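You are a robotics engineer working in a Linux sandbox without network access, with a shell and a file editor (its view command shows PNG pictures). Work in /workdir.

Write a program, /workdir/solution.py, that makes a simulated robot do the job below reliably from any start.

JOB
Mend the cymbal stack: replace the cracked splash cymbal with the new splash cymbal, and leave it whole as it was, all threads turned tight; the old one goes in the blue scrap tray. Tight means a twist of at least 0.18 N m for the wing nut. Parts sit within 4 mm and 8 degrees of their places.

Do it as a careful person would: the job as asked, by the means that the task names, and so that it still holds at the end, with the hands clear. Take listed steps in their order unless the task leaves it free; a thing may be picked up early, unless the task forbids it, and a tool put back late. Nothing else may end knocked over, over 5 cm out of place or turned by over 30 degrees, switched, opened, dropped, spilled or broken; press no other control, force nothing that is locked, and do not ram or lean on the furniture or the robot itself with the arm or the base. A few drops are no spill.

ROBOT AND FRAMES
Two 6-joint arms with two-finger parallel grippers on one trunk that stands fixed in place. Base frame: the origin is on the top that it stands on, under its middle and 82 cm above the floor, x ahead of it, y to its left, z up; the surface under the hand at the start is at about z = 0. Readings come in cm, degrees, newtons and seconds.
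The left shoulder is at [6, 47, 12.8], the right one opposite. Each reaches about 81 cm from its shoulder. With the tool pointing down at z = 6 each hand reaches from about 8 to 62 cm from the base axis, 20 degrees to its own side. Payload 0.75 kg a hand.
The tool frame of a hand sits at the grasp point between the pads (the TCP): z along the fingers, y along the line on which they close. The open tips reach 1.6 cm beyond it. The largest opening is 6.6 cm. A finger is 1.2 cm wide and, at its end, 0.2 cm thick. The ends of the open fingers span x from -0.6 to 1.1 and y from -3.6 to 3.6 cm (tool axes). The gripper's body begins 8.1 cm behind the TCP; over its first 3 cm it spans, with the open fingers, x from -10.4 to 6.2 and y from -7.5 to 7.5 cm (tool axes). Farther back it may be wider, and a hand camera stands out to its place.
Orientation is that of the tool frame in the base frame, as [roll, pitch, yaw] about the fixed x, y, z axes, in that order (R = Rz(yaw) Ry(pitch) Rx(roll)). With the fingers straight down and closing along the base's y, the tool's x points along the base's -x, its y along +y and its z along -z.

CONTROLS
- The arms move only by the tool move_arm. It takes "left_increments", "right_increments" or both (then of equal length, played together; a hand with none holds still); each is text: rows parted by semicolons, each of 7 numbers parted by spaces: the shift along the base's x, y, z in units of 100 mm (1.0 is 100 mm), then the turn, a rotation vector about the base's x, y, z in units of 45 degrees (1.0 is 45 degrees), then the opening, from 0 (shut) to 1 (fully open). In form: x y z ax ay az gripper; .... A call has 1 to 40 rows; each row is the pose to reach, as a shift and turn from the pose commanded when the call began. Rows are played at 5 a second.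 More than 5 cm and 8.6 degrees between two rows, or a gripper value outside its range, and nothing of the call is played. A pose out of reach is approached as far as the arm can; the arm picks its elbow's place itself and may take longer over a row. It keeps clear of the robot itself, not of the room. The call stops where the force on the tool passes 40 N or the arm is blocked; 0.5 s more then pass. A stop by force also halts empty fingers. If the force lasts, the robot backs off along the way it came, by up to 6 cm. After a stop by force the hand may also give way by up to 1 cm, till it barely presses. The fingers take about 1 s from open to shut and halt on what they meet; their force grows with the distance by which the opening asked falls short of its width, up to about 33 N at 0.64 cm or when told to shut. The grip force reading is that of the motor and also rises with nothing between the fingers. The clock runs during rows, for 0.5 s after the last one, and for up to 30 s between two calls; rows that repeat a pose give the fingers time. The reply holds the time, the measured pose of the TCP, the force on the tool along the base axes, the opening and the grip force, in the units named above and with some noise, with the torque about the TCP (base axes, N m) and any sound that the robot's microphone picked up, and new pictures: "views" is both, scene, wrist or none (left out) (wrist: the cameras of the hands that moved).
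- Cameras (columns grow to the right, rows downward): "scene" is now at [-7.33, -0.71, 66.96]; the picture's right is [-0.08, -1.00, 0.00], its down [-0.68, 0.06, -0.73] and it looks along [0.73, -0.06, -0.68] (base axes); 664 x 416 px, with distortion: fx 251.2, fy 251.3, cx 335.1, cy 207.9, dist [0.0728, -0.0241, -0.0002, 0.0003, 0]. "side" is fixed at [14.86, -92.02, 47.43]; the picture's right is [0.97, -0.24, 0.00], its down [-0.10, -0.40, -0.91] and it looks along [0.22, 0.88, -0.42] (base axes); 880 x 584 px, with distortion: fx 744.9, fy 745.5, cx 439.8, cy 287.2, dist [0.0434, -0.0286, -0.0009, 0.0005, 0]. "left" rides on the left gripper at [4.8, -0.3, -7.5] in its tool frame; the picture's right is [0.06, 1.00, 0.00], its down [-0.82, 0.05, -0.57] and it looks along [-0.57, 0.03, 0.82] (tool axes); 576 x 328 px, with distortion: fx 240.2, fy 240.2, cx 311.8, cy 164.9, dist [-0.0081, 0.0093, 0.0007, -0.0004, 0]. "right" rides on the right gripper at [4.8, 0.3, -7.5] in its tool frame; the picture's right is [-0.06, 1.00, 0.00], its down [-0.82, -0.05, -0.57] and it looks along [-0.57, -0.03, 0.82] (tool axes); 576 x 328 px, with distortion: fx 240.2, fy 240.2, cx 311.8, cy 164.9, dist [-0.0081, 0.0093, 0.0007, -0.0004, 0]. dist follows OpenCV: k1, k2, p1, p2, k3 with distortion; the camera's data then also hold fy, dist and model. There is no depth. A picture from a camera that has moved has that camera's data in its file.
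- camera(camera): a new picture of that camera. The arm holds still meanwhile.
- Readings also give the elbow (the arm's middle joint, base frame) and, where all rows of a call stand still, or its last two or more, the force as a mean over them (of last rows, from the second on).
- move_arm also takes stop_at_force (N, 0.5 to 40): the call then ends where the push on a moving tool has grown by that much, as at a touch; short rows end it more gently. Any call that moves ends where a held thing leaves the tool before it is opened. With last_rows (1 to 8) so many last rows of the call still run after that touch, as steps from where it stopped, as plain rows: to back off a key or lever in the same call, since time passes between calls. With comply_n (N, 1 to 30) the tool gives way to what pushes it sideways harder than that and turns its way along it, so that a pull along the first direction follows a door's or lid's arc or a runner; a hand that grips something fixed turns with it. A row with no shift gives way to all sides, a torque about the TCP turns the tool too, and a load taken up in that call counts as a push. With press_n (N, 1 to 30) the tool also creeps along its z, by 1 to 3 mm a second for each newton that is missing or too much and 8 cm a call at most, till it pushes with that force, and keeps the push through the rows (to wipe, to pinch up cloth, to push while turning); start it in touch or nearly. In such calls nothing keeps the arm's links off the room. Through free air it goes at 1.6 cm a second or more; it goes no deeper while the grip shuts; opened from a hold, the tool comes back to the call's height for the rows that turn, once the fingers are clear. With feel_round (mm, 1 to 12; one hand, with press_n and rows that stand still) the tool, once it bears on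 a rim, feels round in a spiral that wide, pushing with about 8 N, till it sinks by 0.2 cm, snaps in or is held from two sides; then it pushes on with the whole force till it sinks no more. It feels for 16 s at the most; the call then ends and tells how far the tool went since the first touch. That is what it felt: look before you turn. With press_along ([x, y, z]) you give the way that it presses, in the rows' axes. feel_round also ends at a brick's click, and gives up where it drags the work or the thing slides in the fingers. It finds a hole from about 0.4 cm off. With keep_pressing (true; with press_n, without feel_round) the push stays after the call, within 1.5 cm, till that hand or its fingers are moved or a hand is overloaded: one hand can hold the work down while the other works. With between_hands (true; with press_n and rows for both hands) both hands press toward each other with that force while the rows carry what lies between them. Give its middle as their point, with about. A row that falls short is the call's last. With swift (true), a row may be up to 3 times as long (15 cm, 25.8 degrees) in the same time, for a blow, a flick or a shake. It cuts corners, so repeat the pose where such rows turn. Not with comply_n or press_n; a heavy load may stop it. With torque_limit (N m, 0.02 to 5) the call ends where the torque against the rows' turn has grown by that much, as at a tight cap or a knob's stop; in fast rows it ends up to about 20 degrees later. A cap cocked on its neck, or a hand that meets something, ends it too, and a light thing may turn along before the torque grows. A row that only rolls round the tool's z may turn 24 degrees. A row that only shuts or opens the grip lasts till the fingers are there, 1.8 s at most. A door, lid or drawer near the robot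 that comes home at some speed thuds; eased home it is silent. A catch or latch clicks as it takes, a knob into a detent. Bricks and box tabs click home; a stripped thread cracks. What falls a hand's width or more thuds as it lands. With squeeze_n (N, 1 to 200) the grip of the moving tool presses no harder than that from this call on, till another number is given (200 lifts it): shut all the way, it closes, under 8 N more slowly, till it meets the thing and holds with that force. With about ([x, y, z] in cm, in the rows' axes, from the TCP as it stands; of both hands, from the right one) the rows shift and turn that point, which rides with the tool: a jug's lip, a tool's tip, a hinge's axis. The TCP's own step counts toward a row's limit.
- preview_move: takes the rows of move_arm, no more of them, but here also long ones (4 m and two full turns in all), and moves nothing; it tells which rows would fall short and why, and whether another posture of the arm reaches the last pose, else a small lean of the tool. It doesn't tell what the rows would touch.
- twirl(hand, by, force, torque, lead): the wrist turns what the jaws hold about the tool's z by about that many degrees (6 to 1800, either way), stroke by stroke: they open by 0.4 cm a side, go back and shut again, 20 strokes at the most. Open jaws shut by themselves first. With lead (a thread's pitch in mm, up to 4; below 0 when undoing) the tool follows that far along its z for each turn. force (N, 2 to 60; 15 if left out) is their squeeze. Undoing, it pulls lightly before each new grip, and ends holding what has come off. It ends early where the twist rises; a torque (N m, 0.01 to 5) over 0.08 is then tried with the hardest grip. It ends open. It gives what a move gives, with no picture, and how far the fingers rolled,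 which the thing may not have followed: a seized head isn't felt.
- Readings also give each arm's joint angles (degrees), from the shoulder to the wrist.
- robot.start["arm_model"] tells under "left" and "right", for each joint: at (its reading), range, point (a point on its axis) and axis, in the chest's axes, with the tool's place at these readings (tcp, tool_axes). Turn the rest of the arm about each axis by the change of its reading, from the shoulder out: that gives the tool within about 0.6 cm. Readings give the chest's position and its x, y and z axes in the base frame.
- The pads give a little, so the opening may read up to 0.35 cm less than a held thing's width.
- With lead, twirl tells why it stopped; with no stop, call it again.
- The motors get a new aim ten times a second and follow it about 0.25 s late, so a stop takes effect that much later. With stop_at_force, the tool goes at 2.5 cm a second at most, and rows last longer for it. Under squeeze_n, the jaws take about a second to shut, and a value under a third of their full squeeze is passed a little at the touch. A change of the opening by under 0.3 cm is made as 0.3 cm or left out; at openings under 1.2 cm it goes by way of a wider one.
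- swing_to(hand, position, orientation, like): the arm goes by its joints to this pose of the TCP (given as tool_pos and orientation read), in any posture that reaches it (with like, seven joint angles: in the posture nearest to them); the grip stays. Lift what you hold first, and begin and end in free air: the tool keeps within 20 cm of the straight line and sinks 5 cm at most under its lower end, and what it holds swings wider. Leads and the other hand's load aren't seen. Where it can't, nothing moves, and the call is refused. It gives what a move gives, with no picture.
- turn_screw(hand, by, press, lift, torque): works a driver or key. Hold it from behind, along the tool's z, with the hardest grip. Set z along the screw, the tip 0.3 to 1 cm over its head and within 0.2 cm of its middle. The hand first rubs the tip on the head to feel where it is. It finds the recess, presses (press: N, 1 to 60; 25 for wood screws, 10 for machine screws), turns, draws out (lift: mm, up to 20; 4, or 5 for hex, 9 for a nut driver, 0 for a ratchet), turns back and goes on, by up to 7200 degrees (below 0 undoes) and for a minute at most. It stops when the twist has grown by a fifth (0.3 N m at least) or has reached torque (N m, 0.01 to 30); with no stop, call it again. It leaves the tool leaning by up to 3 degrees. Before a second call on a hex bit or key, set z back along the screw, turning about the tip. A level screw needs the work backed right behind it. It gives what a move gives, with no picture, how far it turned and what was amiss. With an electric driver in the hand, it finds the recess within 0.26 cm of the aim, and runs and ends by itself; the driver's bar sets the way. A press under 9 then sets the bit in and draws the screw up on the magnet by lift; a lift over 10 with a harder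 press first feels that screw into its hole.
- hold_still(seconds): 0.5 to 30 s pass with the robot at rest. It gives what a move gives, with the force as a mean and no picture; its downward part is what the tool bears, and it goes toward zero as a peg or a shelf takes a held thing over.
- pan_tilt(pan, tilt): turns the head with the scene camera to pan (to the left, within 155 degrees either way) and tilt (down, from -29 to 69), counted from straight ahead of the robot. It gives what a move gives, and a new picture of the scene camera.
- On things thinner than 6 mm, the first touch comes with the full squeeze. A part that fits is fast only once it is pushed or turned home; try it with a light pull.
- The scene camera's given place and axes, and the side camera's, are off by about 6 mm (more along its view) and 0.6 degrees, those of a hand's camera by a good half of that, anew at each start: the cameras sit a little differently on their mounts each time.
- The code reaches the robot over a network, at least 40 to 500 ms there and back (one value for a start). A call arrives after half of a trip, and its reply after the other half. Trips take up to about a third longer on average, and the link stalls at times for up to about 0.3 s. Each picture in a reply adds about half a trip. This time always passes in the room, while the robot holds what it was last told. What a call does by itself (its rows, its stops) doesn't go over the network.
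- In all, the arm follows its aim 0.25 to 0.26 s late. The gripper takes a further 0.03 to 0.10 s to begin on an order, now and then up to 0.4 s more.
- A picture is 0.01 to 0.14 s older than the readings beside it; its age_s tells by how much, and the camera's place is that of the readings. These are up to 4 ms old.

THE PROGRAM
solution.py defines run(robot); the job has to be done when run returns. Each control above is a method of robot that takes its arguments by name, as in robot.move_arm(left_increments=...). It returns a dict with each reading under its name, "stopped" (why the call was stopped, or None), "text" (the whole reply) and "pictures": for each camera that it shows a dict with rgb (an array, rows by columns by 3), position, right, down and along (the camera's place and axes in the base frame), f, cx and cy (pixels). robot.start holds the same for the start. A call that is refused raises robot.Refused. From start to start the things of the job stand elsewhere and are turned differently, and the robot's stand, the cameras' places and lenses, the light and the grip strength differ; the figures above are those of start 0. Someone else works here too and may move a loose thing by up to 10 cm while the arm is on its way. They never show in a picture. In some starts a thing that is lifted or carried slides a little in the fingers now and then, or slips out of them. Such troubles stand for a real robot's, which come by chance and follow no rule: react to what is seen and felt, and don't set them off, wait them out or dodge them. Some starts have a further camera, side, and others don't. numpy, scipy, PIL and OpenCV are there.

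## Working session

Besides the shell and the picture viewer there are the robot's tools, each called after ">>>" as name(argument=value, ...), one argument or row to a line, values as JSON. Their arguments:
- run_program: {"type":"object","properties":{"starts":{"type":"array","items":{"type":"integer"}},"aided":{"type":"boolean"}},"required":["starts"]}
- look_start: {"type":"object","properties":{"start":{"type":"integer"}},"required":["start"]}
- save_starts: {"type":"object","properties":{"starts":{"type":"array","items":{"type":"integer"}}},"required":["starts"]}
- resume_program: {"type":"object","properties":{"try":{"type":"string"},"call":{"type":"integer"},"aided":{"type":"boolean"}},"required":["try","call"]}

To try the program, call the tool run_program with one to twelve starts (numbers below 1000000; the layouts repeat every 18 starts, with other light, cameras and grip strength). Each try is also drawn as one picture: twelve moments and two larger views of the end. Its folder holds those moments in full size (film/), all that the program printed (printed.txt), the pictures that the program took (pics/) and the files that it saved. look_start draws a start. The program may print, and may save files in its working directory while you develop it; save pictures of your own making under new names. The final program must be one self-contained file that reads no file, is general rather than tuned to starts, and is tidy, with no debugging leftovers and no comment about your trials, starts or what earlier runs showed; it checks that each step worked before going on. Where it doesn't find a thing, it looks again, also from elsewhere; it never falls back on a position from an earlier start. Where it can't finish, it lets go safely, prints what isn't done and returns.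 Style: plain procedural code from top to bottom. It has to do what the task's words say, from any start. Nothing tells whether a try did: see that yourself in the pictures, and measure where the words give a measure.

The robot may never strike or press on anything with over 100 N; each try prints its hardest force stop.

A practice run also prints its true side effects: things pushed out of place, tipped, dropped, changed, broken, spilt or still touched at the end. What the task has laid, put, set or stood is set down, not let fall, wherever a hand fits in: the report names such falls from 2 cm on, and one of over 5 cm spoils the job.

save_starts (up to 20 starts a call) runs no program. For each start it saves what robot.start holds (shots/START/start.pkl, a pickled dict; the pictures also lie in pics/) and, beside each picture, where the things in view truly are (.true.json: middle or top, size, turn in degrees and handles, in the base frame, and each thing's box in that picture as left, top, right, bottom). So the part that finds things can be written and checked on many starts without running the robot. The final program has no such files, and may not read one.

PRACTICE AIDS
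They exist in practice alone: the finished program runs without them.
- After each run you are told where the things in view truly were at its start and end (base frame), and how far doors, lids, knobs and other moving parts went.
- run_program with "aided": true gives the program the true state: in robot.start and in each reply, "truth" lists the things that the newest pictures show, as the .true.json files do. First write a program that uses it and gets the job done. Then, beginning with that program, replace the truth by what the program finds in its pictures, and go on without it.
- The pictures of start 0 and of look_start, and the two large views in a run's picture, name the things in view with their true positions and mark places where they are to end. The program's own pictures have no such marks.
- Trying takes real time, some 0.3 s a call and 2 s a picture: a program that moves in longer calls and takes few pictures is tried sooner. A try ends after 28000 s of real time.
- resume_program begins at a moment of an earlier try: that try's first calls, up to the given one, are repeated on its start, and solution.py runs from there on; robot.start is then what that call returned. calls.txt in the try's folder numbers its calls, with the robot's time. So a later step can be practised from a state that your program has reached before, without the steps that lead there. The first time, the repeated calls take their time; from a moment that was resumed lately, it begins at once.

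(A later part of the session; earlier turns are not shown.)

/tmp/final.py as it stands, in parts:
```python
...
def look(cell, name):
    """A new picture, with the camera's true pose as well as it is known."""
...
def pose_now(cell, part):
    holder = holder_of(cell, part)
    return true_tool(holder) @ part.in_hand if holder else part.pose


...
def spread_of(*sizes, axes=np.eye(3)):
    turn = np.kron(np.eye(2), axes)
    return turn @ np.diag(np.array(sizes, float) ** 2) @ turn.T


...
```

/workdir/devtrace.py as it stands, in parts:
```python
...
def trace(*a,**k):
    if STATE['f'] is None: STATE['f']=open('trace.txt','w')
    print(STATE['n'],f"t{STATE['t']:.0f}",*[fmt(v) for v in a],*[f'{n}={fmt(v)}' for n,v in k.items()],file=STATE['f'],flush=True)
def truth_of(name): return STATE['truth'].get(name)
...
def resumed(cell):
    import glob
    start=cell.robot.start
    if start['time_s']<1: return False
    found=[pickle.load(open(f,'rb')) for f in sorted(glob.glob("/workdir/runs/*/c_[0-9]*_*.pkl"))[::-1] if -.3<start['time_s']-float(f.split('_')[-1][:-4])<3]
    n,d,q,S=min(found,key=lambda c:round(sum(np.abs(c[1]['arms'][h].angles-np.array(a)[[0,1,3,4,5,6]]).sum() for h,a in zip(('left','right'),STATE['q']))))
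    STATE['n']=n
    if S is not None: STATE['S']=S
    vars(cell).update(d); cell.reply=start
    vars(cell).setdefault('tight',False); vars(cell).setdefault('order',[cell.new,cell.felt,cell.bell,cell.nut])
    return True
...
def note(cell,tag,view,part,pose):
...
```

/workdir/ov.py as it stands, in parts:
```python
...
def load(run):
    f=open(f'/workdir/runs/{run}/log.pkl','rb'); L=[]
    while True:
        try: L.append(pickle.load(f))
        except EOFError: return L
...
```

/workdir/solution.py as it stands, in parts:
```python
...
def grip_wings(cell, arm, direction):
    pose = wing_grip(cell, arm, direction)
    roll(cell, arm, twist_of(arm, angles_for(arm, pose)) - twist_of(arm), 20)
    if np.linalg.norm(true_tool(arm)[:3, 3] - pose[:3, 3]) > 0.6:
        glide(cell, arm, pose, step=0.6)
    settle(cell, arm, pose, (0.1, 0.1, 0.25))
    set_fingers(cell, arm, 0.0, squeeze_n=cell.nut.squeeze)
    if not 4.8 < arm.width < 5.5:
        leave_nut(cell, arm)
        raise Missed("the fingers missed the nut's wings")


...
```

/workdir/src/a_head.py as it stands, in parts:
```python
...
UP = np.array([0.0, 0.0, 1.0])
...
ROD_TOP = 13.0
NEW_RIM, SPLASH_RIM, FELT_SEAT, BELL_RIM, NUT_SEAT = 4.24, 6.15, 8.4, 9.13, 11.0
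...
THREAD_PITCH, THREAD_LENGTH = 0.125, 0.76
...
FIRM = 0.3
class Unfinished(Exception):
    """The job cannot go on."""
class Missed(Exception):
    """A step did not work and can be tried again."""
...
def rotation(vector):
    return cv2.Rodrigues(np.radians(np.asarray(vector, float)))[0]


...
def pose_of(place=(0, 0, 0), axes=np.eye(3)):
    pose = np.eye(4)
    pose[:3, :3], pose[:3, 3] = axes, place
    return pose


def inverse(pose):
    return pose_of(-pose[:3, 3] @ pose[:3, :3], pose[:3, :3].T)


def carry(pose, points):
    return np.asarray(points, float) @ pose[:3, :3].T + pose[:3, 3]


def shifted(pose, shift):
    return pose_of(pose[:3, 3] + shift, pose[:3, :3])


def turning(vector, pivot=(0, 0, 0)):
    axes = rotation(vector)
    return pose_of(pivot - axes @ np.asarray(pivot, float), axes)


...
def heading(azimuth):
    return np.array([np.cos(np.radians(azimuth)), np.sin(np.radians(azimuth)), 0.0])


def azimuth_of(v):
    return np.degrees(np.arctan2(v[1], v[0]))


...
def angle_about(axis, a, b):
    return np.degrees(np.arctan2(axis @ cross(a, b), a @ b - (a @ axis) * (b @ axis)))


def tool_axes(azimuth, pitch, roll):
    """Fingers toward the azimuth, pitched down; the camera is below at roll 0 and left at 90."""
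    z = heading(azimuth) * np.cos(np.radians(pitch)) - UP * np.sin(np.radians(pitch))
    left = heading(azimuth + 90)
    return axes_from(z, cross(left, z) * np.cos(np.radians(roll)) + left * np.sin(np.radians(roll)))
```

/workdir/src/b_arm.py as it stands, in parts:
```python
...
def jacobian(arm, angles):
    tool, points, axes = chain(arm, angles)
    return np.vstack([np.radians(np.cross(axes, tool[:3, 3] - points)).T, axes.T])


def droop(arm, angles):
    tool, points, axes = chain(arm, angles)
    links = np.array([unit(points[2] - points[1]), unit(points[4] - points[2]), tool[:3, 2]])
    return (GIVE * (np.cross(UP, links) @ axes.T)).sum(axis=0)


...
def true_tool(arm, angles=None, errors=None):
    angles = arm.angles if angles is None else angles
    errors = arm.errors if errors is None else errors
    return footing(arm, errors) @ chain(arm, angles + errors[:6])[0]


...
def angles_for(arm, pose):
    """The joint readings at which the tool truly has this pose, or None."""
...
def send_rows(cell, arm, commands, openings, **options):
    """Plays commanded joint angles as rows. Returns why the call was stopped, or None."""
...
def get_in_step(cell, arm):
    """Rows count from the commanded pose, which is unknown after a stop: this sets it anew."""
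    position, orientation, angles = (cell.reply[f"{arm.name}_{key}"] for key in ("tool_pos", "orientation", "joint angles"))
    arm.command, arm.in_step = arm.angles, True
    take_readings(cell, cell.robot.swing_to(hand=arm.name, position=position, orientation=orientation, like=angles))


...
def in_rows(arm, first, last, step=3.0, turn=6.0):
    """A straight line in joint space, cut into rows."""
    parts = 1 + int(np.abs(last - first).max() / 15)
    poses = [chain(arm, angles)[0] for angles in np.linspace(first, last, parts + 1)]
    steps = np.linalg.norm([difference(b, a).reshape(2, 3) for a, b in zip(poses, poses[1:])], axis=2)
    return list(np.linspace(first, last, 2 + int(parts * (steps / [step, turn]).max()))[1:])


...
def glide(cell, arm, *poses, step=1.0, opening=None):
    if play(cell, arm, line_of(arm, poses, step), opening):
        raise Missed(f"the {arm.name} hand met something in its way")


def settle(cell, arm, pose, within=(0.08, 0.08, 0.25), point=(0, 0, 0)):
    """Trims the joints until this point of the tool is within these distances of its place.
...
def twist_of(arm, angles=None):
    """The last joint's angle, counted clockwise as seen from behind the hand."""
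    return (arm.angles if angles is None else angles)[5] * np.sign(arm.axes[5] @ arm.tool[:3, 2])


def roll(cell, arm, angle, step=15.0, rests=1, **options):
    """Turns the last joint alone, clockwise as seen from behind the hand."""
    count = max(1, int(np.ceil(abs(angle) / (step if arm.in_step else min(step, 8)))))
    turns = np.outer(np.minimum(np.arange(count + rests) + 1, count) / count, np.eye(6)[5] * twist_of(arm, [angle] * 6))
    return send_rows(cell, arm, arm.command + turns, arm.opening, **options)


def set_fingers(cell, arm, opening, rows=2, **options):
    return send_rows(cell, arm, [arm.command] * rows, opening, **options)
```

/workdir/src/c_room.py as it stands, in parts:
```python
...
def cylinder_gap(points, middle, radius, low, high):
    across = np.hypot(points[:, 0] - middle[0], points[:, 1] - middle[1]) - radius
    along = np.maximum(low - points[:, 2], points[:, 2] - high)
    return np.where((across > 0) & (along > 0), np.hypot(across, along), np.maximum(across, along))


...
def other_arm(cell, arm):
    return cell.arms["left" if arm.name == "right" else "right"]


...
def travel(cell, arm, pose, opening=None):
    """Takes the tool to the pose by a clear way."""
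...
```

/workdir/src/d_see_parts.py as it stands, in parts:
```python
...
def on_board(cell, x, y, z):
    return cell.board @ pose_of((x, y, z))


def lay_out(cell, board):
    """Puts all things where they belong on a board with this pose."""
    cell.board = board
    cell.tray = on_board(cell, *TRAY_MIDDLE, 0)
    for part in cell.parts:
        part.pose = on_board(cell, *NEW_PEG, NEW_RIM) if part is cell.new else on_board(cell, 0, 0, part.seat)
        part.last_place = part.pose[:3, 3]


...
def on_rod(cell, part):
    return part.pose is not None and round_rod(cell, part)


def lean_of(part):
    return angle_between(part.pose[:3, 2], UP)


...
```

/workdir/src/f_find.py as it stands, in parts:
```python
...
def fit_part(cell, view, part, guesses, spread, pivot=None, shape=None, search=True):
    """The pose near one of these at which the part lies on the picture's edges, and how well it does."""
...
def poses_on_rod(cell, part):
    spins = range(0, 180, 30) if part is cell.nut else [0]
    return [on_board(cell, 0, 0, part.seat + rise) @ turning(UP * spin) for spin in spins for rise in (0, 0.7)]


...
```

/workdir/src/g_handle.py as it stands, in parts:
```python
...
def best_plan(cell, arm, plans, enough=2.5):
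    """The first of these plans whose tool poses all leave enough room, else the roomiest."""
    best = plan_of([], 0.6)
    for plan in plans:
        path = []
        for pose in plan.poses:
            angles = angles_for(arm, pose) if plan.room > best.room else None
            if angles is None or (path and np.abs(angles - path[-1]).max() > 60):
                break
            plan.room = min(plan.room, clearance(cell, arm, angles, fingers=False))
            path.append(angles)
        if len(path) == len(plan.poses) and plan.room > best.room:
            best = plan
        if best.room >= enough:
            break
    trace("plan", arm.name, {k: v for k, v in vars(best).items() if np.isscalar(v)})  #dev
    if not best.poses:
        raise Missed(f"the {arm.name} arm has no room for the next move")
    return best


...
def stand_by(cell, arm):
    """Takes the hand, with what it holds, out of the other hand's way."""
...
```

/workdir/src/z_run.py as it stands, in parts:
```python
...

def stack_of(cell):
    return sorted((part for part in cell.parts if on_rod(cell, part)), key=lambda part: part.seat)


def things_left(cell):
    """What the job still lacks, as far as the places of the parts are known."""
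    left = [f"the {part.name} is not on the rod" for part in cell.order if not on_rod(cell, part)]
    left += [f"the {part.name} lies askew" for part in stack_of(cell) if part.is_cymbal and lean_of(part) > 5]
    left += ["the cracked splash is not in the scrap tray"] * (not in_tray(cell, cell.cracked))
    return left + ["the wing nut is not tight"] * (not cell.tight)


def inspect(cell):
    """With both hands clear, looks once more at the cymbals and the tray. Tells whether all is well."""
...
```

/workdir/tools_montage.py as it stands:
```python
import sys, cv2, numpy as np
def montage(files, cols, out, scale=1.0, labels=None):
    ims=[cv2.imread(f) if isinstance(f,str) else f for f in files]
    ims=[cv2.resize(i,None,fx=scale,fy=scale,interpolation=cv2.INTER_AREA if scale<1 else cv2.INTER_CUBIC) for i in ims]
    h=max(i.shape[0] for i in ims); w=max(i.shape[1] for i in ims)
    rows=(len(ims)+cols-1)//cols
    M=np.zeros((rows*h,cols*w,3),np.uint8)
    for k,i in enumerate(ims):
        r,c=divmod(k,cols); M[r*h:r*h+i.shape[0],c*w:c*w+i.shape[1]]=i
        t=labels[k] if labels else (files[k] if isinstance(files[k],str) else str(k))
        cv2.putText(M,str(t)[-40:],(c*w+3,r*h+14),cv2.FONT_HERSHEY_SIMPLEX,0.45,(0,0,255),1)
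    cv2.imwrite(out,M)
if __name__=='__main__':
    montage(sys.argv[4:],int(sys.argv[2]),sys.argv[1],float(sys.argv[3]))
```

```bash
cd /workdir && cat ov.py; ls runs/037_start0/pics | tr '\n' ' ' | cut -c1-3000; ./tr 047 "SURVEY|WHERE" 330 | tail -32
```

```text
import sys,pickle,glob,numpy as np,cv2
sys.path.insert(0,'/workdir')
from tools_montage import montage
import solution as S
from solution import *
from types import SimpleNamespace
np.set_printoptions(precision=2,suppress=True,linewidth=200)
def cell_of(run,tag):
    f=(glob.glob(f'/workdir/runs/{run}*/c_{tag}.pkl')+glob.glob(f'/workdir/runs/{run}*/c_{tag}_*.pkl'))[0]
    return SimpleNamespace(**pickle.load(open(f,'rb'))[1])
def views(run,tag): return [pickle.load(open(f,'rb')) for f in sorted(glob.glob(f'/workdir/runs/{run}/d_*_{tag}.pkl'))]
def crop(view,centre,radius,pts=(),size=460,gamma=.8,colors=((255,0,255),(0,255,0),(255,255,0),(0,0,255))):
    c=project(view,np.asarray(centre,float)); r=radius*view.focal[0]/carry(inverse(view.pose),centre)[2]
    k=size/(2*r); M=np.array([[k,0,size/2-k*c[0]],[0,k,size/2-k*c[1]]])
    im=cv2.warpAffine((np.clip(view.shade,0,1)**gamma*255).astype(np.uint8)[:,:,::-1].copy(),M,(size,size),flags=cv2.INTER_CUBIC)
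    for i,P in enumerate(pts):
        P=np.asarray(P); P=P[:,0] if P.ndim==3 else P
        if len(P)==0: continue
        for u,v in project(view,P)*k+M[:,2]:
            if abs(u)<5000 and abs(v)<5000: cv2.circle(im,(int(round(u)),int(round(v))),1,colors[i%len(colors)],-1)
    return im
def sheet(ims,cols,out='/workdir/v/m.png'):
    h=max(i.shape[0] for i in ims); w=max(i.shape[1] for i in ims)
    rows=-(-len(ims)//cols); M=np.zeros((rows*h,cols*w,3),np.uint8)
    for i,im in enumerate(ims): M[i//cols*h:i//cols*h+im.shape[0],i%cols*w:i%cols*w+im.shape[1]]=im
    cv2.imwrite(out,M)
def triangulate(vs,pixels):
    A=np.zeros((3,3));b=np.zeros(3)
    for v,p in zip(vs,pixels):
        d=ray_through(v,p); P=np.eye(3)-np.outer(d,d); A+=P; b+=P@v.pose[:3,3]
    return np.linalg.solve(A,b)
def uncrop(view,centre,radius,px,size=460):
    c=project(view,np.asarray(centre,float)); r=radius*view.focal[0]/carry(inverse(view.pose),centre)[2]
    return c+(np.asarray(px,float)%size-size/2)*2*r/size
def load(run):
    f=open(f'/workdir/runs/{run}/log.pkl','rb'); L=[]
    while True:
        try: L.append(pickle.load(f))
        except EOFError: return L
def noted(f):
    v,name,pose,t,board=pickle.load(open(f,'rb')); v=SimpleNamespace(**v); v.shade=v.shade.astype(np.float32)/255; v.light=v.shade**2.2
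    return v,name,pose,t,board
def show_notes(files,cols=4,size=340,whole=False):
    c=SimpleNamespace(); set_up_parts(c); ims=[]
    for f in files:
        v,name,pose,t,board=noted(f); part=next(p for p in c.parts if p.name==name)
        if pose is None or whole:
            im=(np.clip(v.shade,0,1)**.8*255).astype(np.uint8)[:,:,::-1].copy()
            if pose is not None:
                for u,w in project(v,outline_of(v,part,pose)[:,0]): cv2.circle(im,(int(u),int(w)),1,(255,0,255),-1)
            im=cv2.resize(im,(size,size*im.shape[0]//im.shape[1]),interpolation=cv2.INTER_AREA)
        else: im=crop(v,carry(pose,UP*part.height/2),part.radius*1.45,[outline_of(v,part,pose)],size)
        cv2.putText(im,'/'.join(f.split('/')[-2:])[4:-4],(3,12),0,.42,(255,255,255),1); ims.append(im)
    sheet(ims,cols)
000_left.json 000_left.png 000_right.json 000_right.png 000_scene.json 000_scene.png 000_side.json 000_side.png 006_scene.json 006_scene.png 007_scene.json 007_scene.png 009_left.json 009_left.png 012_left.json 012_left.png 017_left.json 017_left.png 023_left.json 023_left.png 027_left.json 027_left.png 030_left.json 030_left.png 034_left.json 034_left.png 041_left.json 041_left.png 044_left.json 044_left.png 048_left.json 048_left.png 052_right.json 052_right.png 055_right.json 055_right.png 059_right.json 059_right.png 063_right.json 063_right.png 065_right.json 065_right.png 067_right.json 067_right.png 071_right.json 071_right.png 073_right.json 073_right.png 076_right.json 076_right.png 079_right.json 079_right.png 083_right.json 083_right.png 173_right.json 173_right.png 179_right.json 179_right.png 182_right.json 182_right.png 188_right.json 188_right.png 193_left.json 193_left.png 206_right.json 206_right.png 212_right.json 212_right.png 214_right.json 214_right.png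 219_right.json 219_right.png 222_right.json 222_right.png 228_scene.json 228_scene.png 229_scene.json 229_scene.png 231_scene.json 231_scene.png 232_scene.json 232_scene.png 238_right.json 238_right.png 240_right.json 240_right.png 242_right.json 242_right.png 244_right.json 244_right.png 246_right.json 246_right.png 249_scene.json 249_scene.png 254_scene.json 254_scene.png 267_left.json 267_left.png 276_scene.json 276_scene.png 281_scene.json 281_scene.png 286_left.json 286_left.png 290_left.json 290_left.png 297_left.json 297_left.png 300_left.json 300_left.png 306_left.json 306_left.png 311_left.json 311_left.png 318_scene.json 318_scene.png 324_scene.json 324_scene.png 326_scene.json 326_scene.png 328_scene.json 328_scene.png 330_scene.json 330_scene.png 334_scene.json 334_scene.png 339_scene.json 339_scene.png 344_right.json 344_right.png 352_scene.json 352_scene.png 354_right.json 354_right.png 358_right.json 358_right.png 360_right.json 360_right.png 365_right.json 365_right.png 368_right.json 368_right.png 372_right.json 372_right.png 374_right.json 374_right.png 376_right.json 376_right.png 380_right.json 380_right.png 382_right.json 382_right.png 386_right.json 386_right.png 429_right.json 429_right.png 437_right.json 437_right.png 456_right.json 456_right.png 461_right.json 461_right.png 482_right.json 482_right.png 487_right.json 487_right.png 506_right.json 506_right.png 512_right.json 512_right.png 532_right.json 532_right.png 537_right.json 537_right.png 
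441 t967 SURVEY  1 2.81 [-3.1, -3.4, -2.2] 3:3 7:-1 11:3 15:3 19:3 23:2 27:4 30:3 35:7 39:6 42:8 47:3 51:6 55:1 59:-1 62:4 66:8 70:5 74:7 78:2 83:4
444 t970 WHERE after z 11.080 nut 101.00 [38.3, -9.9, 12.4] d -67 bell [38.2, -10.0, 10.0] [9.1, 11.0] -153.00 0 stand [38.3, -9.9, 6.9] -90.00
445 t970 WHERE before z 11.056 nut 101.00 [38.3, -9.9, 12.4] d 0 bell [38.2, -10.0, 10.0] [9.1, 11.0] -153.00 0 stand [38.3, -9.9, 6.9] -90.00
469 t1000 SURVEY  1 2.81 [0.5, 1.2, 0.5] 3:2 7:2 11:2 15:2 19:5 22:2 26:9 31:3 34:6 38:8 43:6 47:2 51:7 55:6 59:8 62:6 67:4 71:7 75:1 79:8 83:5
472 t1003 WHERE after z 11.056 nut 38.00 [38.3, -9.9, 12.4] d -63 bell [38.2, -10.0, 10.0] [9.1, 11.0] -153.00 0 stand [38.3, -9.9, 6.9] -90.00
473 t1003 WHERE before z 11.034 nut 38.00 [38.3, -9.9, 12.4] d 0 bell [38.2, -10.0, 10.0] [9.1, 11.0] -153.00 0 stand [38.3, -9.9, 6.9] -90.00
499 t1038 SURVEY  1 2.81 [1.6, 3.1, -0.9] 3:0 7:0 11:-2 15:1 19:3 23:3 27:2 31:5 35:1 39:4 43:4 47:0 51:2 55:3 59:4 63:2 67:5 71:6 75:2 79:8 83:7
502 t1041 WHERE after z 11.034 nut -20.00 [38.3, -9.9, 12.4] d -58 bell [38.2, -10.0, 10.0] [9.1, 11.0] -153.00 0 stand [38.3, -9.9, 6.9] -90.00
503 t1041 WHERE before z 11.014 nut -20.00 [38.3, -9.9, 12.4] d 0 bell [38.2, -10.0, 10.0] [9.1, 11.0] -153.00 0 stand [38.3, -9.9, 6.9] -90.00
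528 t1072 SURVEY  1 2.81 [2.3, 3.8, 3.9] 3:4 6:2 11:2 14:1 18:4 22:5 26:4 30:4 35:4 39:9 43:3 47:4 51:3 54:9 59:10 62:1 67:2 70:9 74:3 79:3 83:9
531 t1075 WHERE after z 11.014 nut -87.00 [38.3, -9.9, 12.4] d -67 bell [38.2, -10.0, 10.0] [9.1, 11.0] -153.00 0 stand [38.3, -9.9, 6.9] -90.00
532 t1075 WHERE before z 10.991 nut -87.00 [38.3, -9.9, 12.4] d 0 bell [38.2, -10.0, 10.0] [9.1, 11.0] -153.00 0 stand [38.3, -9.9, 6.9] -90.00
556 t1105 SURVEY  1 2.81 [3.9, 4.3, 2.0] 3:0 7:2 11:-1 15:3 19:3 23:3 27:3 31:6 34:5 39:5 43:-1 47:2 51:4 54:5 58:2 62:8 67:5 71:4 75:6 79:5 83:4
559 t1108 WHERE after z 10.991 nut -151.00 [38.3, -9.9, 12.4] d -64 bell [38.2, -10.0, 10.0] [9.0, 11.0] -154.00 0 stand [38.3, -9.9, 6.9] -90.00
560 t1108 WHERE before z 10.969 nut -151.00 [38.3, -9.9, 12.4] d 0 bell [38.2, -10.0, 10.0] [9.0, 11.0] -154.00 0 stand [38.3, -9.9, 6.9] -90.00
587 t1144 SURVEY  1 2.81 [1.1, 0.7, -1.3] 3:2 7:3 11:1 15:-1 18:3 23:4 27:6 31:2 35:7 39:-2 43:7 47:3 50:4 55:3 58:7 63:10 66:5 70:5 74:7 79:5 83:3
590 t1147 WHERE after z 10.969 nut 150.00 [38.3, -9.9, 12.3] d -59 bell [38.2, -10.0, 10.0] [9.0, 10.9] -155.00 0 stand [38.3, -9.9, 6.9] -90.00
591 t1147 WHERE before z 10.948 nut 150.00 [38.3, -9.9, 12.3] d 0 bell [38.2, -10.0, 10.0] [9.0, 10.9] -155.00 0 stand [38.3, -9.9, 6.9] -90.00
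619 t1182 SURVEY  1 2.85 [-0.6, -2.5, 0.3] 3:-4 7:-2 11:-2 15:6 19:4 23:7 27:4 30:5 35:6 39:4 43:10 47:9 51:8 54:15 56:8 59:7 62:7 66:7 70:15 72:3 74:8 77:14 79:10 81:11 83:45
622 t1185 WHERE after z 10.948 nut 88.00 [38.3, -9.9, 12.3] d -62 bell [38.2, -10.0, 10.0] [9.0, 10.9] -155.00 0 stand [38.3, -9.9, 6.9] -90.00
623 t1185 WHERE before z 10.927 nut 88.00 [38.3, -9.9, 12.3] d 0 bell [38.2, -10.0, 10.0] [9.0, 10.9] -155.00 0 stand [38.3, -9.9, 6.9] -90.00
635 t1201 SURVEY  1 2.89 [3.1, 3.2, 0.3] 3:0 7:2 11:4 15:4 19:7 21:31 21:49
638 t1204 WHERE after z 10.927 nut 88.00 [38.4, -9.9, 12.3] d 0 bell [38.2, -10.0, 10.0] [9.0, 10.9] -155.00 0 stand [38.4, -9.9, 6.9] -90.00
640 t1215 WHERE before z 10.927 nut 88.00 [38.4, -9.9, 12.3] d 0 bell [38.2, -10.0, 10.0] [9.0, 10.9] -155.00 0 stand [38.4, -9.9, 6.9] -90.00
655 t1234 SURVEY  1 2.81 [-3.3, -2.6, 0.7] 3:4 6:3 10:0 15:2 18:10 22:7 26:9 30:4 34:3 38:3 42:5 46:5
658 t1237 WHERE after z 10.927 nut 60.00 [38.4, -9.9, 12.3] d -28 bell [38.2, -10.0, 10.0] [9.0, 10.9] -155.00 0 stand [38.4, -9.9, 6.9] -90.00
659 t1237 WHERE before z 10.917 nut 60.00 [38.4, -9.9, 12.3] d 0 bell [38.2, -10.0, 10.0] [9.0, 10.9] -155.00 0 stand [38.4, -9.9, 6.9] -90.00
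670 t1253 SURVEY  -1 2.89 [6.1, 8.0, -0.6] 3:-0 6:1 11:-1 14:3 18:2 21:30 21:49
673 t1256 WHERE after z 10.917 nut 60.00 [38.4, -9.9, 12.3] d 0 bell [38.2, -10.0, 10.0] [9.0, 10.9] -155.00 0 stand [38.4, -9.9, 6.9] -90.00
674 t1256 WHERE before z 10.917 nut 60.00 [38.4, -9.9, 12.3] d 0 bell [38.2, -10.0, 10.0] [9.0, 10.9] -155.00 0 stand [38.4, -9.9, 6.9] -90.00
686 t1274 SURVEY  1 2.85 [3.1, 1.3, 1.1] 3:3 7:4 11:3 15:2 19:0 21:37 21:51
689 t1277 WHERE after z 10.917 nut 59.00 [38.4, -9.9, 12.3] d -1 bell [38.2, -10.0, 10.0] [9.0, 10.9] -156.00 0 stand [38.4, -9.9, 6.9] -90.00
```

```bash
cd /workdir && python - <<'E'
import cv2,numpy as np
a=cv2.imread('runs/037_start0/pics/254_scene.png'); b=cv2.imread('runs/037_start0/pics/318_scene.png'); c=cv2.imread('runs/037_start0/pics/249_scene.png')
print(a.shape)
A=cv2.resize(a[60:260,280:480],None,fx=3,fy=3,interpolation=cv2.INTER_CUBIC); B=cv2.resize(b[60:260,280:480],None,fx=3,fy=3,interpolation=cv2.INTER_CUBIC)
cv2.imwrite('v/m.png',np.hstack([A,B]))
E
./tr 052 "SURVEY" 260 | head -60
```

```text
(416, 664, 3)
650 t1220 SURVEY 10.927 -0 down z 12.82 F 4.7 1:3 3:7 2:-4 0:-1 -2:-4 -4:-1 -2:7 -1:6
661 t1234 SURVEY 10.927 -1 up z 12.83 F 0.3 0:32 1:57 1:26 1:-5 1:-36 -2:-35 -2:-1 -2:27
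672 t1248 SURVEY 10.922 14 down z 12.79 F 14.8 2:3 4:3 3:-3 1:-4 -1:-5 -3:-4 -2:7 0:7
681 t1259 SURVEY 10.922 14 up z 12.80 F 0.1 0:40 1:62 1:29 1:2 1:-33 0:-60 0:-34 0:2
692 t1273 SURVEY 10.917 29 down z 12.73 F 14.6 2:2 4:4 3:-7 1:-4 -1:-4 -3:-3 -2:8 0:4
701 t1284 SURVEY 10.917 29 up z 12.77 F 0.1 0:30 0:62 0:29 0:3 0:-28 0:-60 -0:-26 -0:0
712 t1299 SURVEY 10.911 44 down z 12.69 F 15.5 2:0 4:7 3:-7 1:-9 -1:-7 -3:-6 -2:7 0:4
721 t1310 SURVEY 10.911 44 up z 12.71 F 0.0 0:31 0:61 0:31 0:1 0:-29 -0:-52 -0:-25 -0:2
732 t1324 SURVEY 10.916 30 down z 12.70 F 13.7 1:1 3:6 2:-6 -0:-7 -2:-5 -4:-6 -3:6 -1:5
741 t1335 SURVEY 10.916 29 up z 12.72 F 0.3 0:30 0:64 0:29 0:-3 0:-29 0:-62 0:-27 0:-1
752 t1349 SURVEY 10.921 15 down z 12.64 F 15.2 1:3 3:4 2:-4 -0:-4 -2:-7 -4:-4 -3:5 -1:5
761 t1360 SURVEY 10.921 14 up z 12.67 F 0.2 0:38 1:65 1:27 1:-2 1:-27 0:-61 0:-30 0:-2
772 t1374 SURVEY 10.926 0 down z 12.64 F 14.8 1:6 3:2 2:-10 -1:-2 -2:-8 -5:-7 -3:2 -1:2
781 t1385 SURVEY 10.926 -1 up z 12.64 F 0.3 0:40 1:62 2:3 2:-21 2:-44 -3:-7 -3:21 -1:20
792 t1400 SURVEY 10.931 -15 down z 12.62 F 14.1 1:6 3:2 2:-3 -0:-3 -2:-11 -4:-7 -3:8 -1:5
801 t1411 SURVEY 10.931 -16 up z 12.61 F 0.0 0:27 2:29 2:0 2:-23 -0:-19 -2:-22 -2:5 -1:21
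812 t1425 SURVEY 10.936 -30 down z 12.61 F 14.2 1:3 3:3 1:-4 -0:-5 -2:-4 -4:-5 -3:2 -1:2
821 t1436 SURVEY 10.936 -31 up z 12.61 F -0.2 1:12 3:11 3:-11 1:-11 -1:-12 -3:-8 -3:11 -1:14
832 t1450 SURVEY 10.941 -45 down z 12.62 F 13.3 1:-4 3:2 2:-7 0:-7 -2:-8 -4:-3 -3:6 -1:-1
841 t1461 SURVEY 10.941 -46 up z 12.62 F -0.1 1:9 3:7 3:-9 1:-6 -1:-9 -3:-7 -2:7 -0:8
852 t1476 SURVEY 10.946 -60 down z 12.61 F 13.4 1:3 3:4 2:-6 -0:-7 -2:-5 -4:-4 -3:2 -1:6
861 t1487 SURVEY 10.946 -61 up z 12.59 F -0.3 2:7 4:6 3:-6 1:-8 -1:-6 -3:-6 -2:7 -1:3
```

View /workdir/v/m.png

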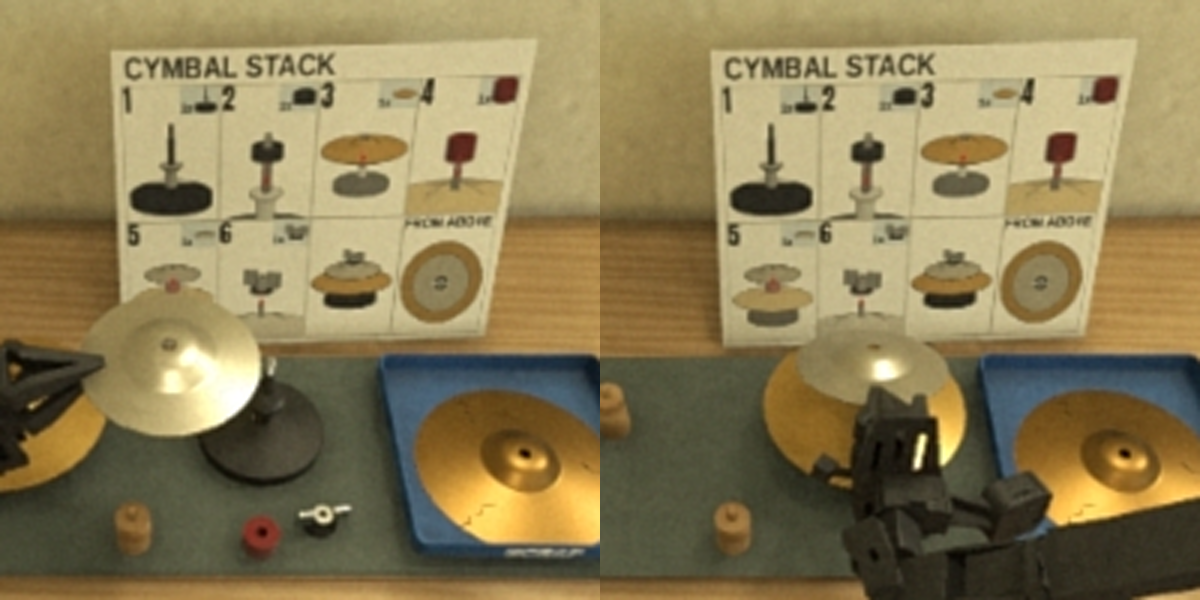

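```bash
cd /workdir && cp -r src old/src_0545 && grep -n "on_board(cell, 0, 0\|cell.board" src/*.py | grep -v "#dev"; python - <<'E'
import pickle
s=pickle.load(open('shots/0/start.pkl','rb')); print(s['arm_model']['left']['range'])
import json,glob
for t in json.load(open(glob.glob('shots/0/pics/*scene.true.json')[0])) if glob.glob('shots/0/pics/*scene.true.json') else []: print(t)
E
ls shots/0 shots/0/pics
```

```text
src/c_room.py:48:    local = carry(inverse(cell.board), points)
src/c_room.py:59:    on_mat = (np.abs(carry(inverse(cell.board), points)[..., :2] - MAT_MIDDLE) < np.array(MAT_SIZE) / 2).all(axis=-1)
src/c_room.py:65:    x, y, z = carry(inverse(cell.board), points).T
src/d_see_parts.py:52:    return cell.board @ pose_of((x, y, z))
src/d_see_parts.py:57:    cell.board = board
src/d_see_parts.py:60:        part.pose = on_board(cell, *NEW_PEG, NEW_RIM) if part is cell.new else on_board(cell, 0, 0, part.seat)
src/d_see_parts.py:66:    return carry(inverse(cell.board) @ pose_now(cell, part), UP * part.entry)
src/e_learn.py:31:            guesses.append((agreement(field, *pixels_and_normals(view, landmarks(cell, view))), cell.board))
src/e_learn.py:33:    fit = fit_outline(view, landmarks(cell, view), spread_of(0.6, 0.6, 0.6, 0.6, 0.6, 1.0), cell.board[:3, 3])
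src/e_learn.py:36:    seen = fit.motion @ cell.board
src/e_learn.py:109:    stack = on_board(cell, 0, 0, 7)[:3, 3]
src/f_find.py:72:    return [on_board(cell, 0, 0, part.seat + rise) @ turning(UP * spin) for spin in spins for rise in (0, 0.7)]
src/f_find.py:123:        if np.linalg.norm(carry(inverse(cell.board), around)[:2]) < 3:
src/g_handle.py:225:    tilt, seat = TIP if part.is_cymbal else 0.0, on_board(cell, 0, 0, height)
src/g_handle.py:229:        return held_at(part, on_board(cell, 0, 0, level)[:3, 3], azimuth, tilt)
src/g_handle.py:266:        rim = on_board(cell, 0, 0, part.pose[2, 3] - part.radius * (lean @ low))[:3, 3] + low * part.radius
src/g_handle.py:283:        if not see_again(cell, look(cell, "scene"), part, 0.2, 3.0, [on_board(cell, 0, 0, part.seat), part.pose]):
src/h_nut.py:4:    return min(cell.arms.values(), key=lambda arm: np.linalg.norm(cell.board[:3, 3] - arm.points[0]))
src/h_nut.py:10:    place = on_board(cell, 0, 0, cell.nut.pose[2, 3] + 2.2)[:3, 3]
src/h_nut.py:49:    cell.nut.pose = pose_of(on_board(cell, 0, 0, height)[:3, 3], rotation(UP * azimuth_of(true_tool(arm)[:3, 0])))
[[-175.0, 175.0], [-104.0, 70.0], [0.0, 0.0], [2.0, 178.0], [-175.0, 175.0], [-105.0, 126.0], [-175.0, 175.0]]
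time_s
things
shots/0:
pics
start.pkl

shots/0/pics:
000_left.json
000_left.png
000_left.true.json
000_right.json
000_right.png
000_right.true.json
000_scene.json
000_scene.png
000_scene.true.json
000_side.json
000_side.png
000_side.true.json
```

```bash
cd /workdir && python - <<'E'
import re
def sub(f,a,b,n=1):
    s=open(f).read(); assert a in s,(f,a); open(f,'w').write(s.replace(a,b) if n==0 else s.replace(a,b,n))
sub('src/c_room.py','''    local = carry(inverse(cell.board), points)
    gaps = [cylinder_gap(local, (0, 0), 6.6, 0, 3.5), cylinder_gap(local, (0, 0), 0.6, 0, ROD_TOP),
''','''    local = carry(inverse(cell.board), points)
    gaps = [cylinder_gap(local, cell.stand, 6.6, 0, 3.5), cylinder_gap(local, cell.stand, 0.6, 0, ROD_TOP),
''')
sub('src/d_see_parts.py','''def lay_out(cell, board):
    """Puts all things where they belong on a board with this pose."""
    cell.board = board
''','''def on_stand(cell, height):
    return on_board(cell, *cell.stand, height)


def lay_out(cell, board):
    """Puts all things where they belong on a board with this pose."""
    cell.board, cell.stand = board, np.zeros(2)
''')
sub('src/d_see_parts.py','else on_board(cell, 0, 0, part.seat)','else on_stand(cell, part.seat)')
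sub('src/d_see_parts.py','carry(inverse(cell.board) @ pose_now(cell, part), UP * part.entry)','carry(inverse(on_stand(cell, 0)) @ pose_now(cell, part), UP * part.entry)')
sub('src/d_see_parts.py','''def lean_of(part):''','''def stack_of(cell):
    return sorted((part for part in cell.parts if on_rod(cell, part)), key=lambda part: part.seat)


def move_stand(cell, shift):
    """Notes that the loose stand has shifted on the board, with all that is on its rod."""
    trace("STAND", cell.stand, shift)  #dev
    for part in stack_of(cell):
        part.pose = shifted(part.pose, cell.board[:3, :2] @ shift)
    cell.stand = cell.stand + shift


def lean_of(part):''')
sub('src/z_run.py','''def stack_of(cell):
    return sorted((part for part in cell.parts if on_rod(cell, part)), key=lambda part: part.seat)


''','')
sub('src/f_find.py','on_board(cell, 0, 0, part.seat + rise)','on_stand(cell, part.seat + rise)')
sub('src/f_find.py','np.linalg.norm(carry(inverse(cell.board), around)[:2]) < 3','np.linalg.norm(around - on_stand(cell, 1)[:3, 3]) < 3')
s=open('src/g_handle.py').read(); s=s.replace('on_board(cell, 0, 0, ','on_stand(cell, '); open('src/g_handle.py','w').write(s)
sub('devtrace.py',"vars(cell).setdefault('tight',False);","vars(cell).setdefault('stand',np.zeros(2)); vars(cell).setdefault('tight',False);")
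E
cat > src/h_nut.py <<'E'
# ------------------------------------------------------------------------------- turning the nut

# For long turns the half-open fingers work like a spanner: each pushes one wing round, so they do
# not drag the loose stand about. They meet the wings this many degrees before lining up with them.
SPANNER_WIDTH, SPANNER_LAG = 3.1, 45


def nut_arm(cell):
    return min(cell.arms.values(), key=lambda arm: np.linalg.norm(cell.board[:3, 3] - arm.points[0]))


def wing_angle(cell, arm, direction, lag=0):
    """The hand's turn, clockwise from straight out, at which it meets the wings with most travel left."""
    turn = azimuth_of(cell.nut.pose[:3, 3] - arm.points[0]) - azimuth_of(cell.nut.pose[:3, 0])
    return direction * ((direction * turn - lag + 90) % 180 - 90)


def over_nut(cell, arm, turn, rise):
    place = cell.nut.pose[:3, 3] + UP * rise
    return pose_of(place, tool_axes(azimuth_of(place - arm.points[0]) - turn, 90, 0))


def see_nut_on_rod(cell, arm):
    """Brings the open hand over the nut and measures where it is and how its wings stand."""
    nut = cell.nut
    travel(cell, arm, over_nut(cell, arm, wing_angle(cell, arm, 1), 7), 1.0)
    view, pose = look(cell, arm.name), nut.pose
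    guesses = [pose @ turning(UP * spin) for spin in range(0, 180, 30)]
    fit = fit_part(cell, view, nut, guesses, spread_of(0.3, 0.3, 0.02, 0.5, 0.5, 10))
    if not fit.good:
        fit = fit_part(cell, view, nut, poses_on_rod(cell, nut), spread_of(0.3, 0.3, 0.2, 0.5, 0.5, 10))
    note(cell, "again", view, nut, fit.pose)  #dev
    if not fit.good:
        nut.pose = None
        raise Missed("the wing nut is not seen on the rod")
    shift = carry(inverse(on_stand(cell, 0)), fit.pose[:3, 3])[:2]
    if np.linalg.norm(shift) > 0.15:
        move_stand(cell, shift)
    nut.pose = pose_of(fit.pose[:3, 3], rotation(UP * azimuth_of(fit.pose[:3, 0])))


def place_hand(cell, arm, pose):
    """Turns the open hand and sets it at a pose round the nut."""
    if not arm.in_step:
        get_in_step(cell, arm)
    roll(cell, arm, angle_about(-UP, true_tool(arm)[:3, 0], -heading(azimuth_of(pose[:3, 3] - arm.points[0]))) +
         angle_about(-UP, -heading(azimuth_of(pose[:3, 3] - arm.points[0])), pose[:3, 0]), 20)
    if np.linalg.norm(true_tool(arm)[:3, 3] - pose[:3, 3]) > 0.6:
        glide(cell, arm, pose, step=0.6)
    settle(cell, arm, pose, (0.1, 0.1, 0.25))


def turn_nut(cell, arm, angle, step, slack=0.0, **options):
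    """Rolls the hand, clockwise from above, and keeps track of the nut. Returns how far the nut went."""
    before = twist_of(arm)
    stopped = roll(cell, arm, angle, step, **options)
    turned = twist_of(arm) - before
    turned -= np.clip(turned, -slack, slack)
    cell.nut.pose = cell.nut.pose @ shifted(turning(-UP * turned), -UP * THREAD_PITCH * turned / 360)
    trace("turn", angle, turned, "%.3f" % cell.nut.pose[2, 3], true_tool(arm)[:3, 3] - cell.nut.pose[:3, 3], arm.width, "T", cell.reply[arm.name + "_ft_torque"][2], "F", arm.force[2], stopped)  #dev
    return abs(turned)


def spin_nut(cell, arm, direction):
    """Turns the nut on by up to half a turn. Tells whether it ran freely."""
    first = wing_angle(cell, arm, direction, SPANNER_LAG) - 20 * direction
    middle = over_nut(cell, arm, 0, 2.8) @ pose_of((-0.15, 0, 0))
    place_hand(cell, arm, middle @ turning(UP * first))
    set_fingers(cell, arm, SPANNER_WIDTH / 6.6, squeeze_n=200)
    angle = 105 * direction - first
    free = turn_nut(cell, arm, angle, 15, 20, torque_limit=0.25) > abs(angle) - 30
    set_fingers(cell, arm, 1.0)
    return free


def grip_wings(cell, arm, direction):
    place_hand(cell, arm, over_nut(cell, arm, wing_angle(cell, arm, direction), 2.2))
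    set_fingers(cell, arm, 0.0, squeeze_n=cell.nut.squeeze)
    if not 4.8 < arm.width < 5.5:
        leave_nut(cell, arm)
        raise Missed("the fingers missed the nut's wings")


def leave_nut(cell, arm):
    set_fingers(cell, arm, 1.0)
    glide(cell, arm, shifted(true_tool(arm), UP * 5), step=0.7)


def brace(cell, arm, rise):
    """Aims the hand this far above the nut that it grips, so that it pulls or presses with some newtons."""
    if not arm.in_step:
        get_in_step(cell, arm)
    command = arm.angles - droop(arm, arm.angles) + np.linalg.solve(jacobian(arm, arm.angles), [0, 0, rise, 0, 0, 0])
    send_rows(cell, arm, [(arm.command + command) / 2, command, command], 0.0)


def turn_pressing(cell, arm, angle):
    """Turns the nut while pressing on it, which steadies the stand and eases the thread."""
    grip_wings(cell, arm, np.sign(angle))
    brace(cell, arm, -0.5)
    return turn_nut(cell, arm, angle, 4, torque_limit=0.4)


def nut_is_free(cell, arm):
    """Pulls lightly at the nut and lowers it again."""
    grip_wings(cell, arm, -1)
    tool, command = true_tool(arm), arm.command
    glide(cell, arm, shifted(tool, UP * 0.7), step=0.2)
    rise = true_tool(arm)[2, 3] - tool[2, 3]
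    trace("pull", rise, arm.force)  #dev
    send_rows(cell, arm, in_rows(arm, arm.command, command, 0.25) + [command], 0.0)
    set_fingers(cell, arm, 1.0)
    return rise > 0.45


def unscrew_nut(cell, arm):
    see_nut_on_rod(cell, arm)
    cell.tight, easy = False, cell.nut.pose[2, 3] > NUT_SEAT + 0.1
    for stroke in range(30):
        if easy:
            easy = spin_nut(cell, arm, -1)
        else:
            easy = turn_pressing(cell, arm, -60) > 50 and cell.nut.pose[2, 3] > NUT_SEAT
            set_fingers(cell, arm, 1.0)
        if cell.nut.pose[2, 3] > NUT_SEAT + THREAD_LENGTH + 0.05 and nut_is_free(cell, arm):
            cell.nut.pose[2, 3] = NUT_SEAT + THREAD_LENGTH
            leave_nut(cell, arm)
            where(cell, "loose")  #dev
            return see_nut_on_rod(cell, arm)
    leave_nut(cell, arm)
    raise Missed("the wing nut does not come loose")


def twist_borne(cell, arm, direction):
    """Tries to turn the gripped nut by a few degrees. Returns the twist that this took."""
    for _ in range(6):
        turn_nut(cell, arm, 1.5 * direction, 2, rests=2)
        twist = direction * cell.reply[arm.name + "_ft_torque"][2]
        if twist > FIRM + 0.08 or (_ > 0 and 0 < twist < 0.12):
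            break
    return twist


def nut_is_firm(cell, arm):
    """A tight nut resists both ways. It is drawn up for this test, as pressing on it eases its thread."""
    brace(cell, arm, 0.5)
    twists = [twist_borne(cell, arm, direction) for direction in (-1, 1)]
    trace("FIRM", "%.3f" % cell.nut.pose[2, 3], np.array(twists), arm.force[2])  #dev
    brace(cell, arm, 0)
    return min(twists) > FIRM


def tighten_nut(cell, arm):
    """Spins the nut down to the stack, then turns it on in short strokes until it is firm twice running."""
    stand_by(cell, other_arm(cell, arm))
    see_nut_on_rod(cell, arm)
    while cell.nut.pose[2, 3] > NUT_SEAT + 0.09 and spin_nut(cell, arm, 1):
        pass
    leave_nut(cell, arm)
    where(cell, "down")  #dev
    see_nut_on_rod(cell, arm)
    firm = stalls = 0
    while firm < 2 and stalls < 3 and cell.nut.pose[2, 3] > NUT_SEAT - 0.4:
        stalls += turn_pressing(cell, arm, 50) < 20
        firm = firm + 1 if nut_is_firm(cell, arm) else 0
        set_fingers(cell, arm, 1.0)
        where(cell, "stroke")  #dev
    leave_nut(cell, arm)
    cell.tight = firm == 2
    if not cell.tight:
        raise Missed("the wing nut does not get tight")
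E
python - <<'E'
s=open('/workdir/src/h_nut.py').read()
a=s.index('    roll(cell, arm, angle_about(-UP'); b=s.index('    if np.linalg.norm(true_tool(arm)[:3, 3] - pose[:3, 3]) > 0.6')
s=s[:a]+'''    angles = angles_for(arm, pose)
    if angles is None:
        raise Unfinished("the wing nut is out of reach")
    roll(cell, arm, twist_of(arm, angles) - twist_of(arm), 20)
'''+s[b:]
open('/workdir/src/h_nut.py','w').write(s)
E
cat > xt.py <<'E'
def where(cell,tag):
    if not truth_of('wing nut'): return
    look(cell,nut_arm(cell).name); t=truth_of('wing nut'); b=truth_of('bell cymbal'); s=truth_of('cymbal stand')
    trace('WHERE',tag,t['yaw'],'d %.0f'%((t['yaw']-azimuth_of(cell.nut.pose[:3,1])+90)%180-90),t['centre'],'bell',b['centre'],b['foot_top_z'],b['yaw'],b['tilt'],'stand',s['centre'],s['yaw'])
E
./mk
```

```text
(no output)
```

>>> resume_program(
  try="037_start0",
  call=335,
  aided=true,
)

```text
start 0: the program ran to its end; ended at 1738 s after 696 calls; force stops 0; side effects: none; picture: runs/055_start0/film.png
truly, at the start (base frame, cm): new splash cymbal middle [39.3, 16.0, 5.4], turned -90.0 degrees; bell cymbal middle [38.3, -10.0, 10.0], turned -90.0 degrees; wing nut middle [38.3, -10.0, 12.4], turned -90.0 degrees; cracked splash cymbal middle [38.3, -10.0, 7.2], turned -90.0 degrees; scrap top [35.8, -35.0, 1.2], turned -90.0 degrees; blue scrap tray middle [35.8, -35.0, 2.2], turned -90.0 degrees; cymbal stand middle [38.3, -10.0, 6.9], turned -90.0 degrees; cymbal board middle [35.8, -10.5, 3.8], turned -90.0 degrees; cymbal leaflet middle [61.7, -15.8, 13.3], turned -88.0 degrees
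truly, at the end (base frame, cm): new splash cymbal middle [36.8, -10.2, 7.2], turned -50.0 degrees; bell cymbal middle [36.9, -10.3, 10.0], turned -143.0 degrees; wing nut middle [37.0, -10.2, 12.3], turned 47.0 degrees; cracked splash cymbal middle [34.0, -35.8, 2.4], turned -126.0 degrees; scrap top [35.5, -35.2, 1.2], turned -90.0 degrees; blue scrap tray middle [35.5, -35.2, 2.2], turned -90.0 degrees; cymbal stand middle [37.0, -10.2, 6.9], turned -80.0 degrees; cymbal board middle [35.6, -10.7, 3.8], turned -90.0 degrees
Setback: the wing nut does not get tight.
Setback: the wing nut does not get tight.
Setback: the wing nut does not get tight.
Setback: the wing nut does not get tight.
Setback: the wing nut does not get tight.
Setback: the wing nut does not get tight.
Setback: the wing nut does not get tight.
Setback: the wing nut does not get tight.
Setback: the wing nut does not get tight.
Done: the new splash is on the stack, the wing nut is tight, the cracked splash is in the tray.
```

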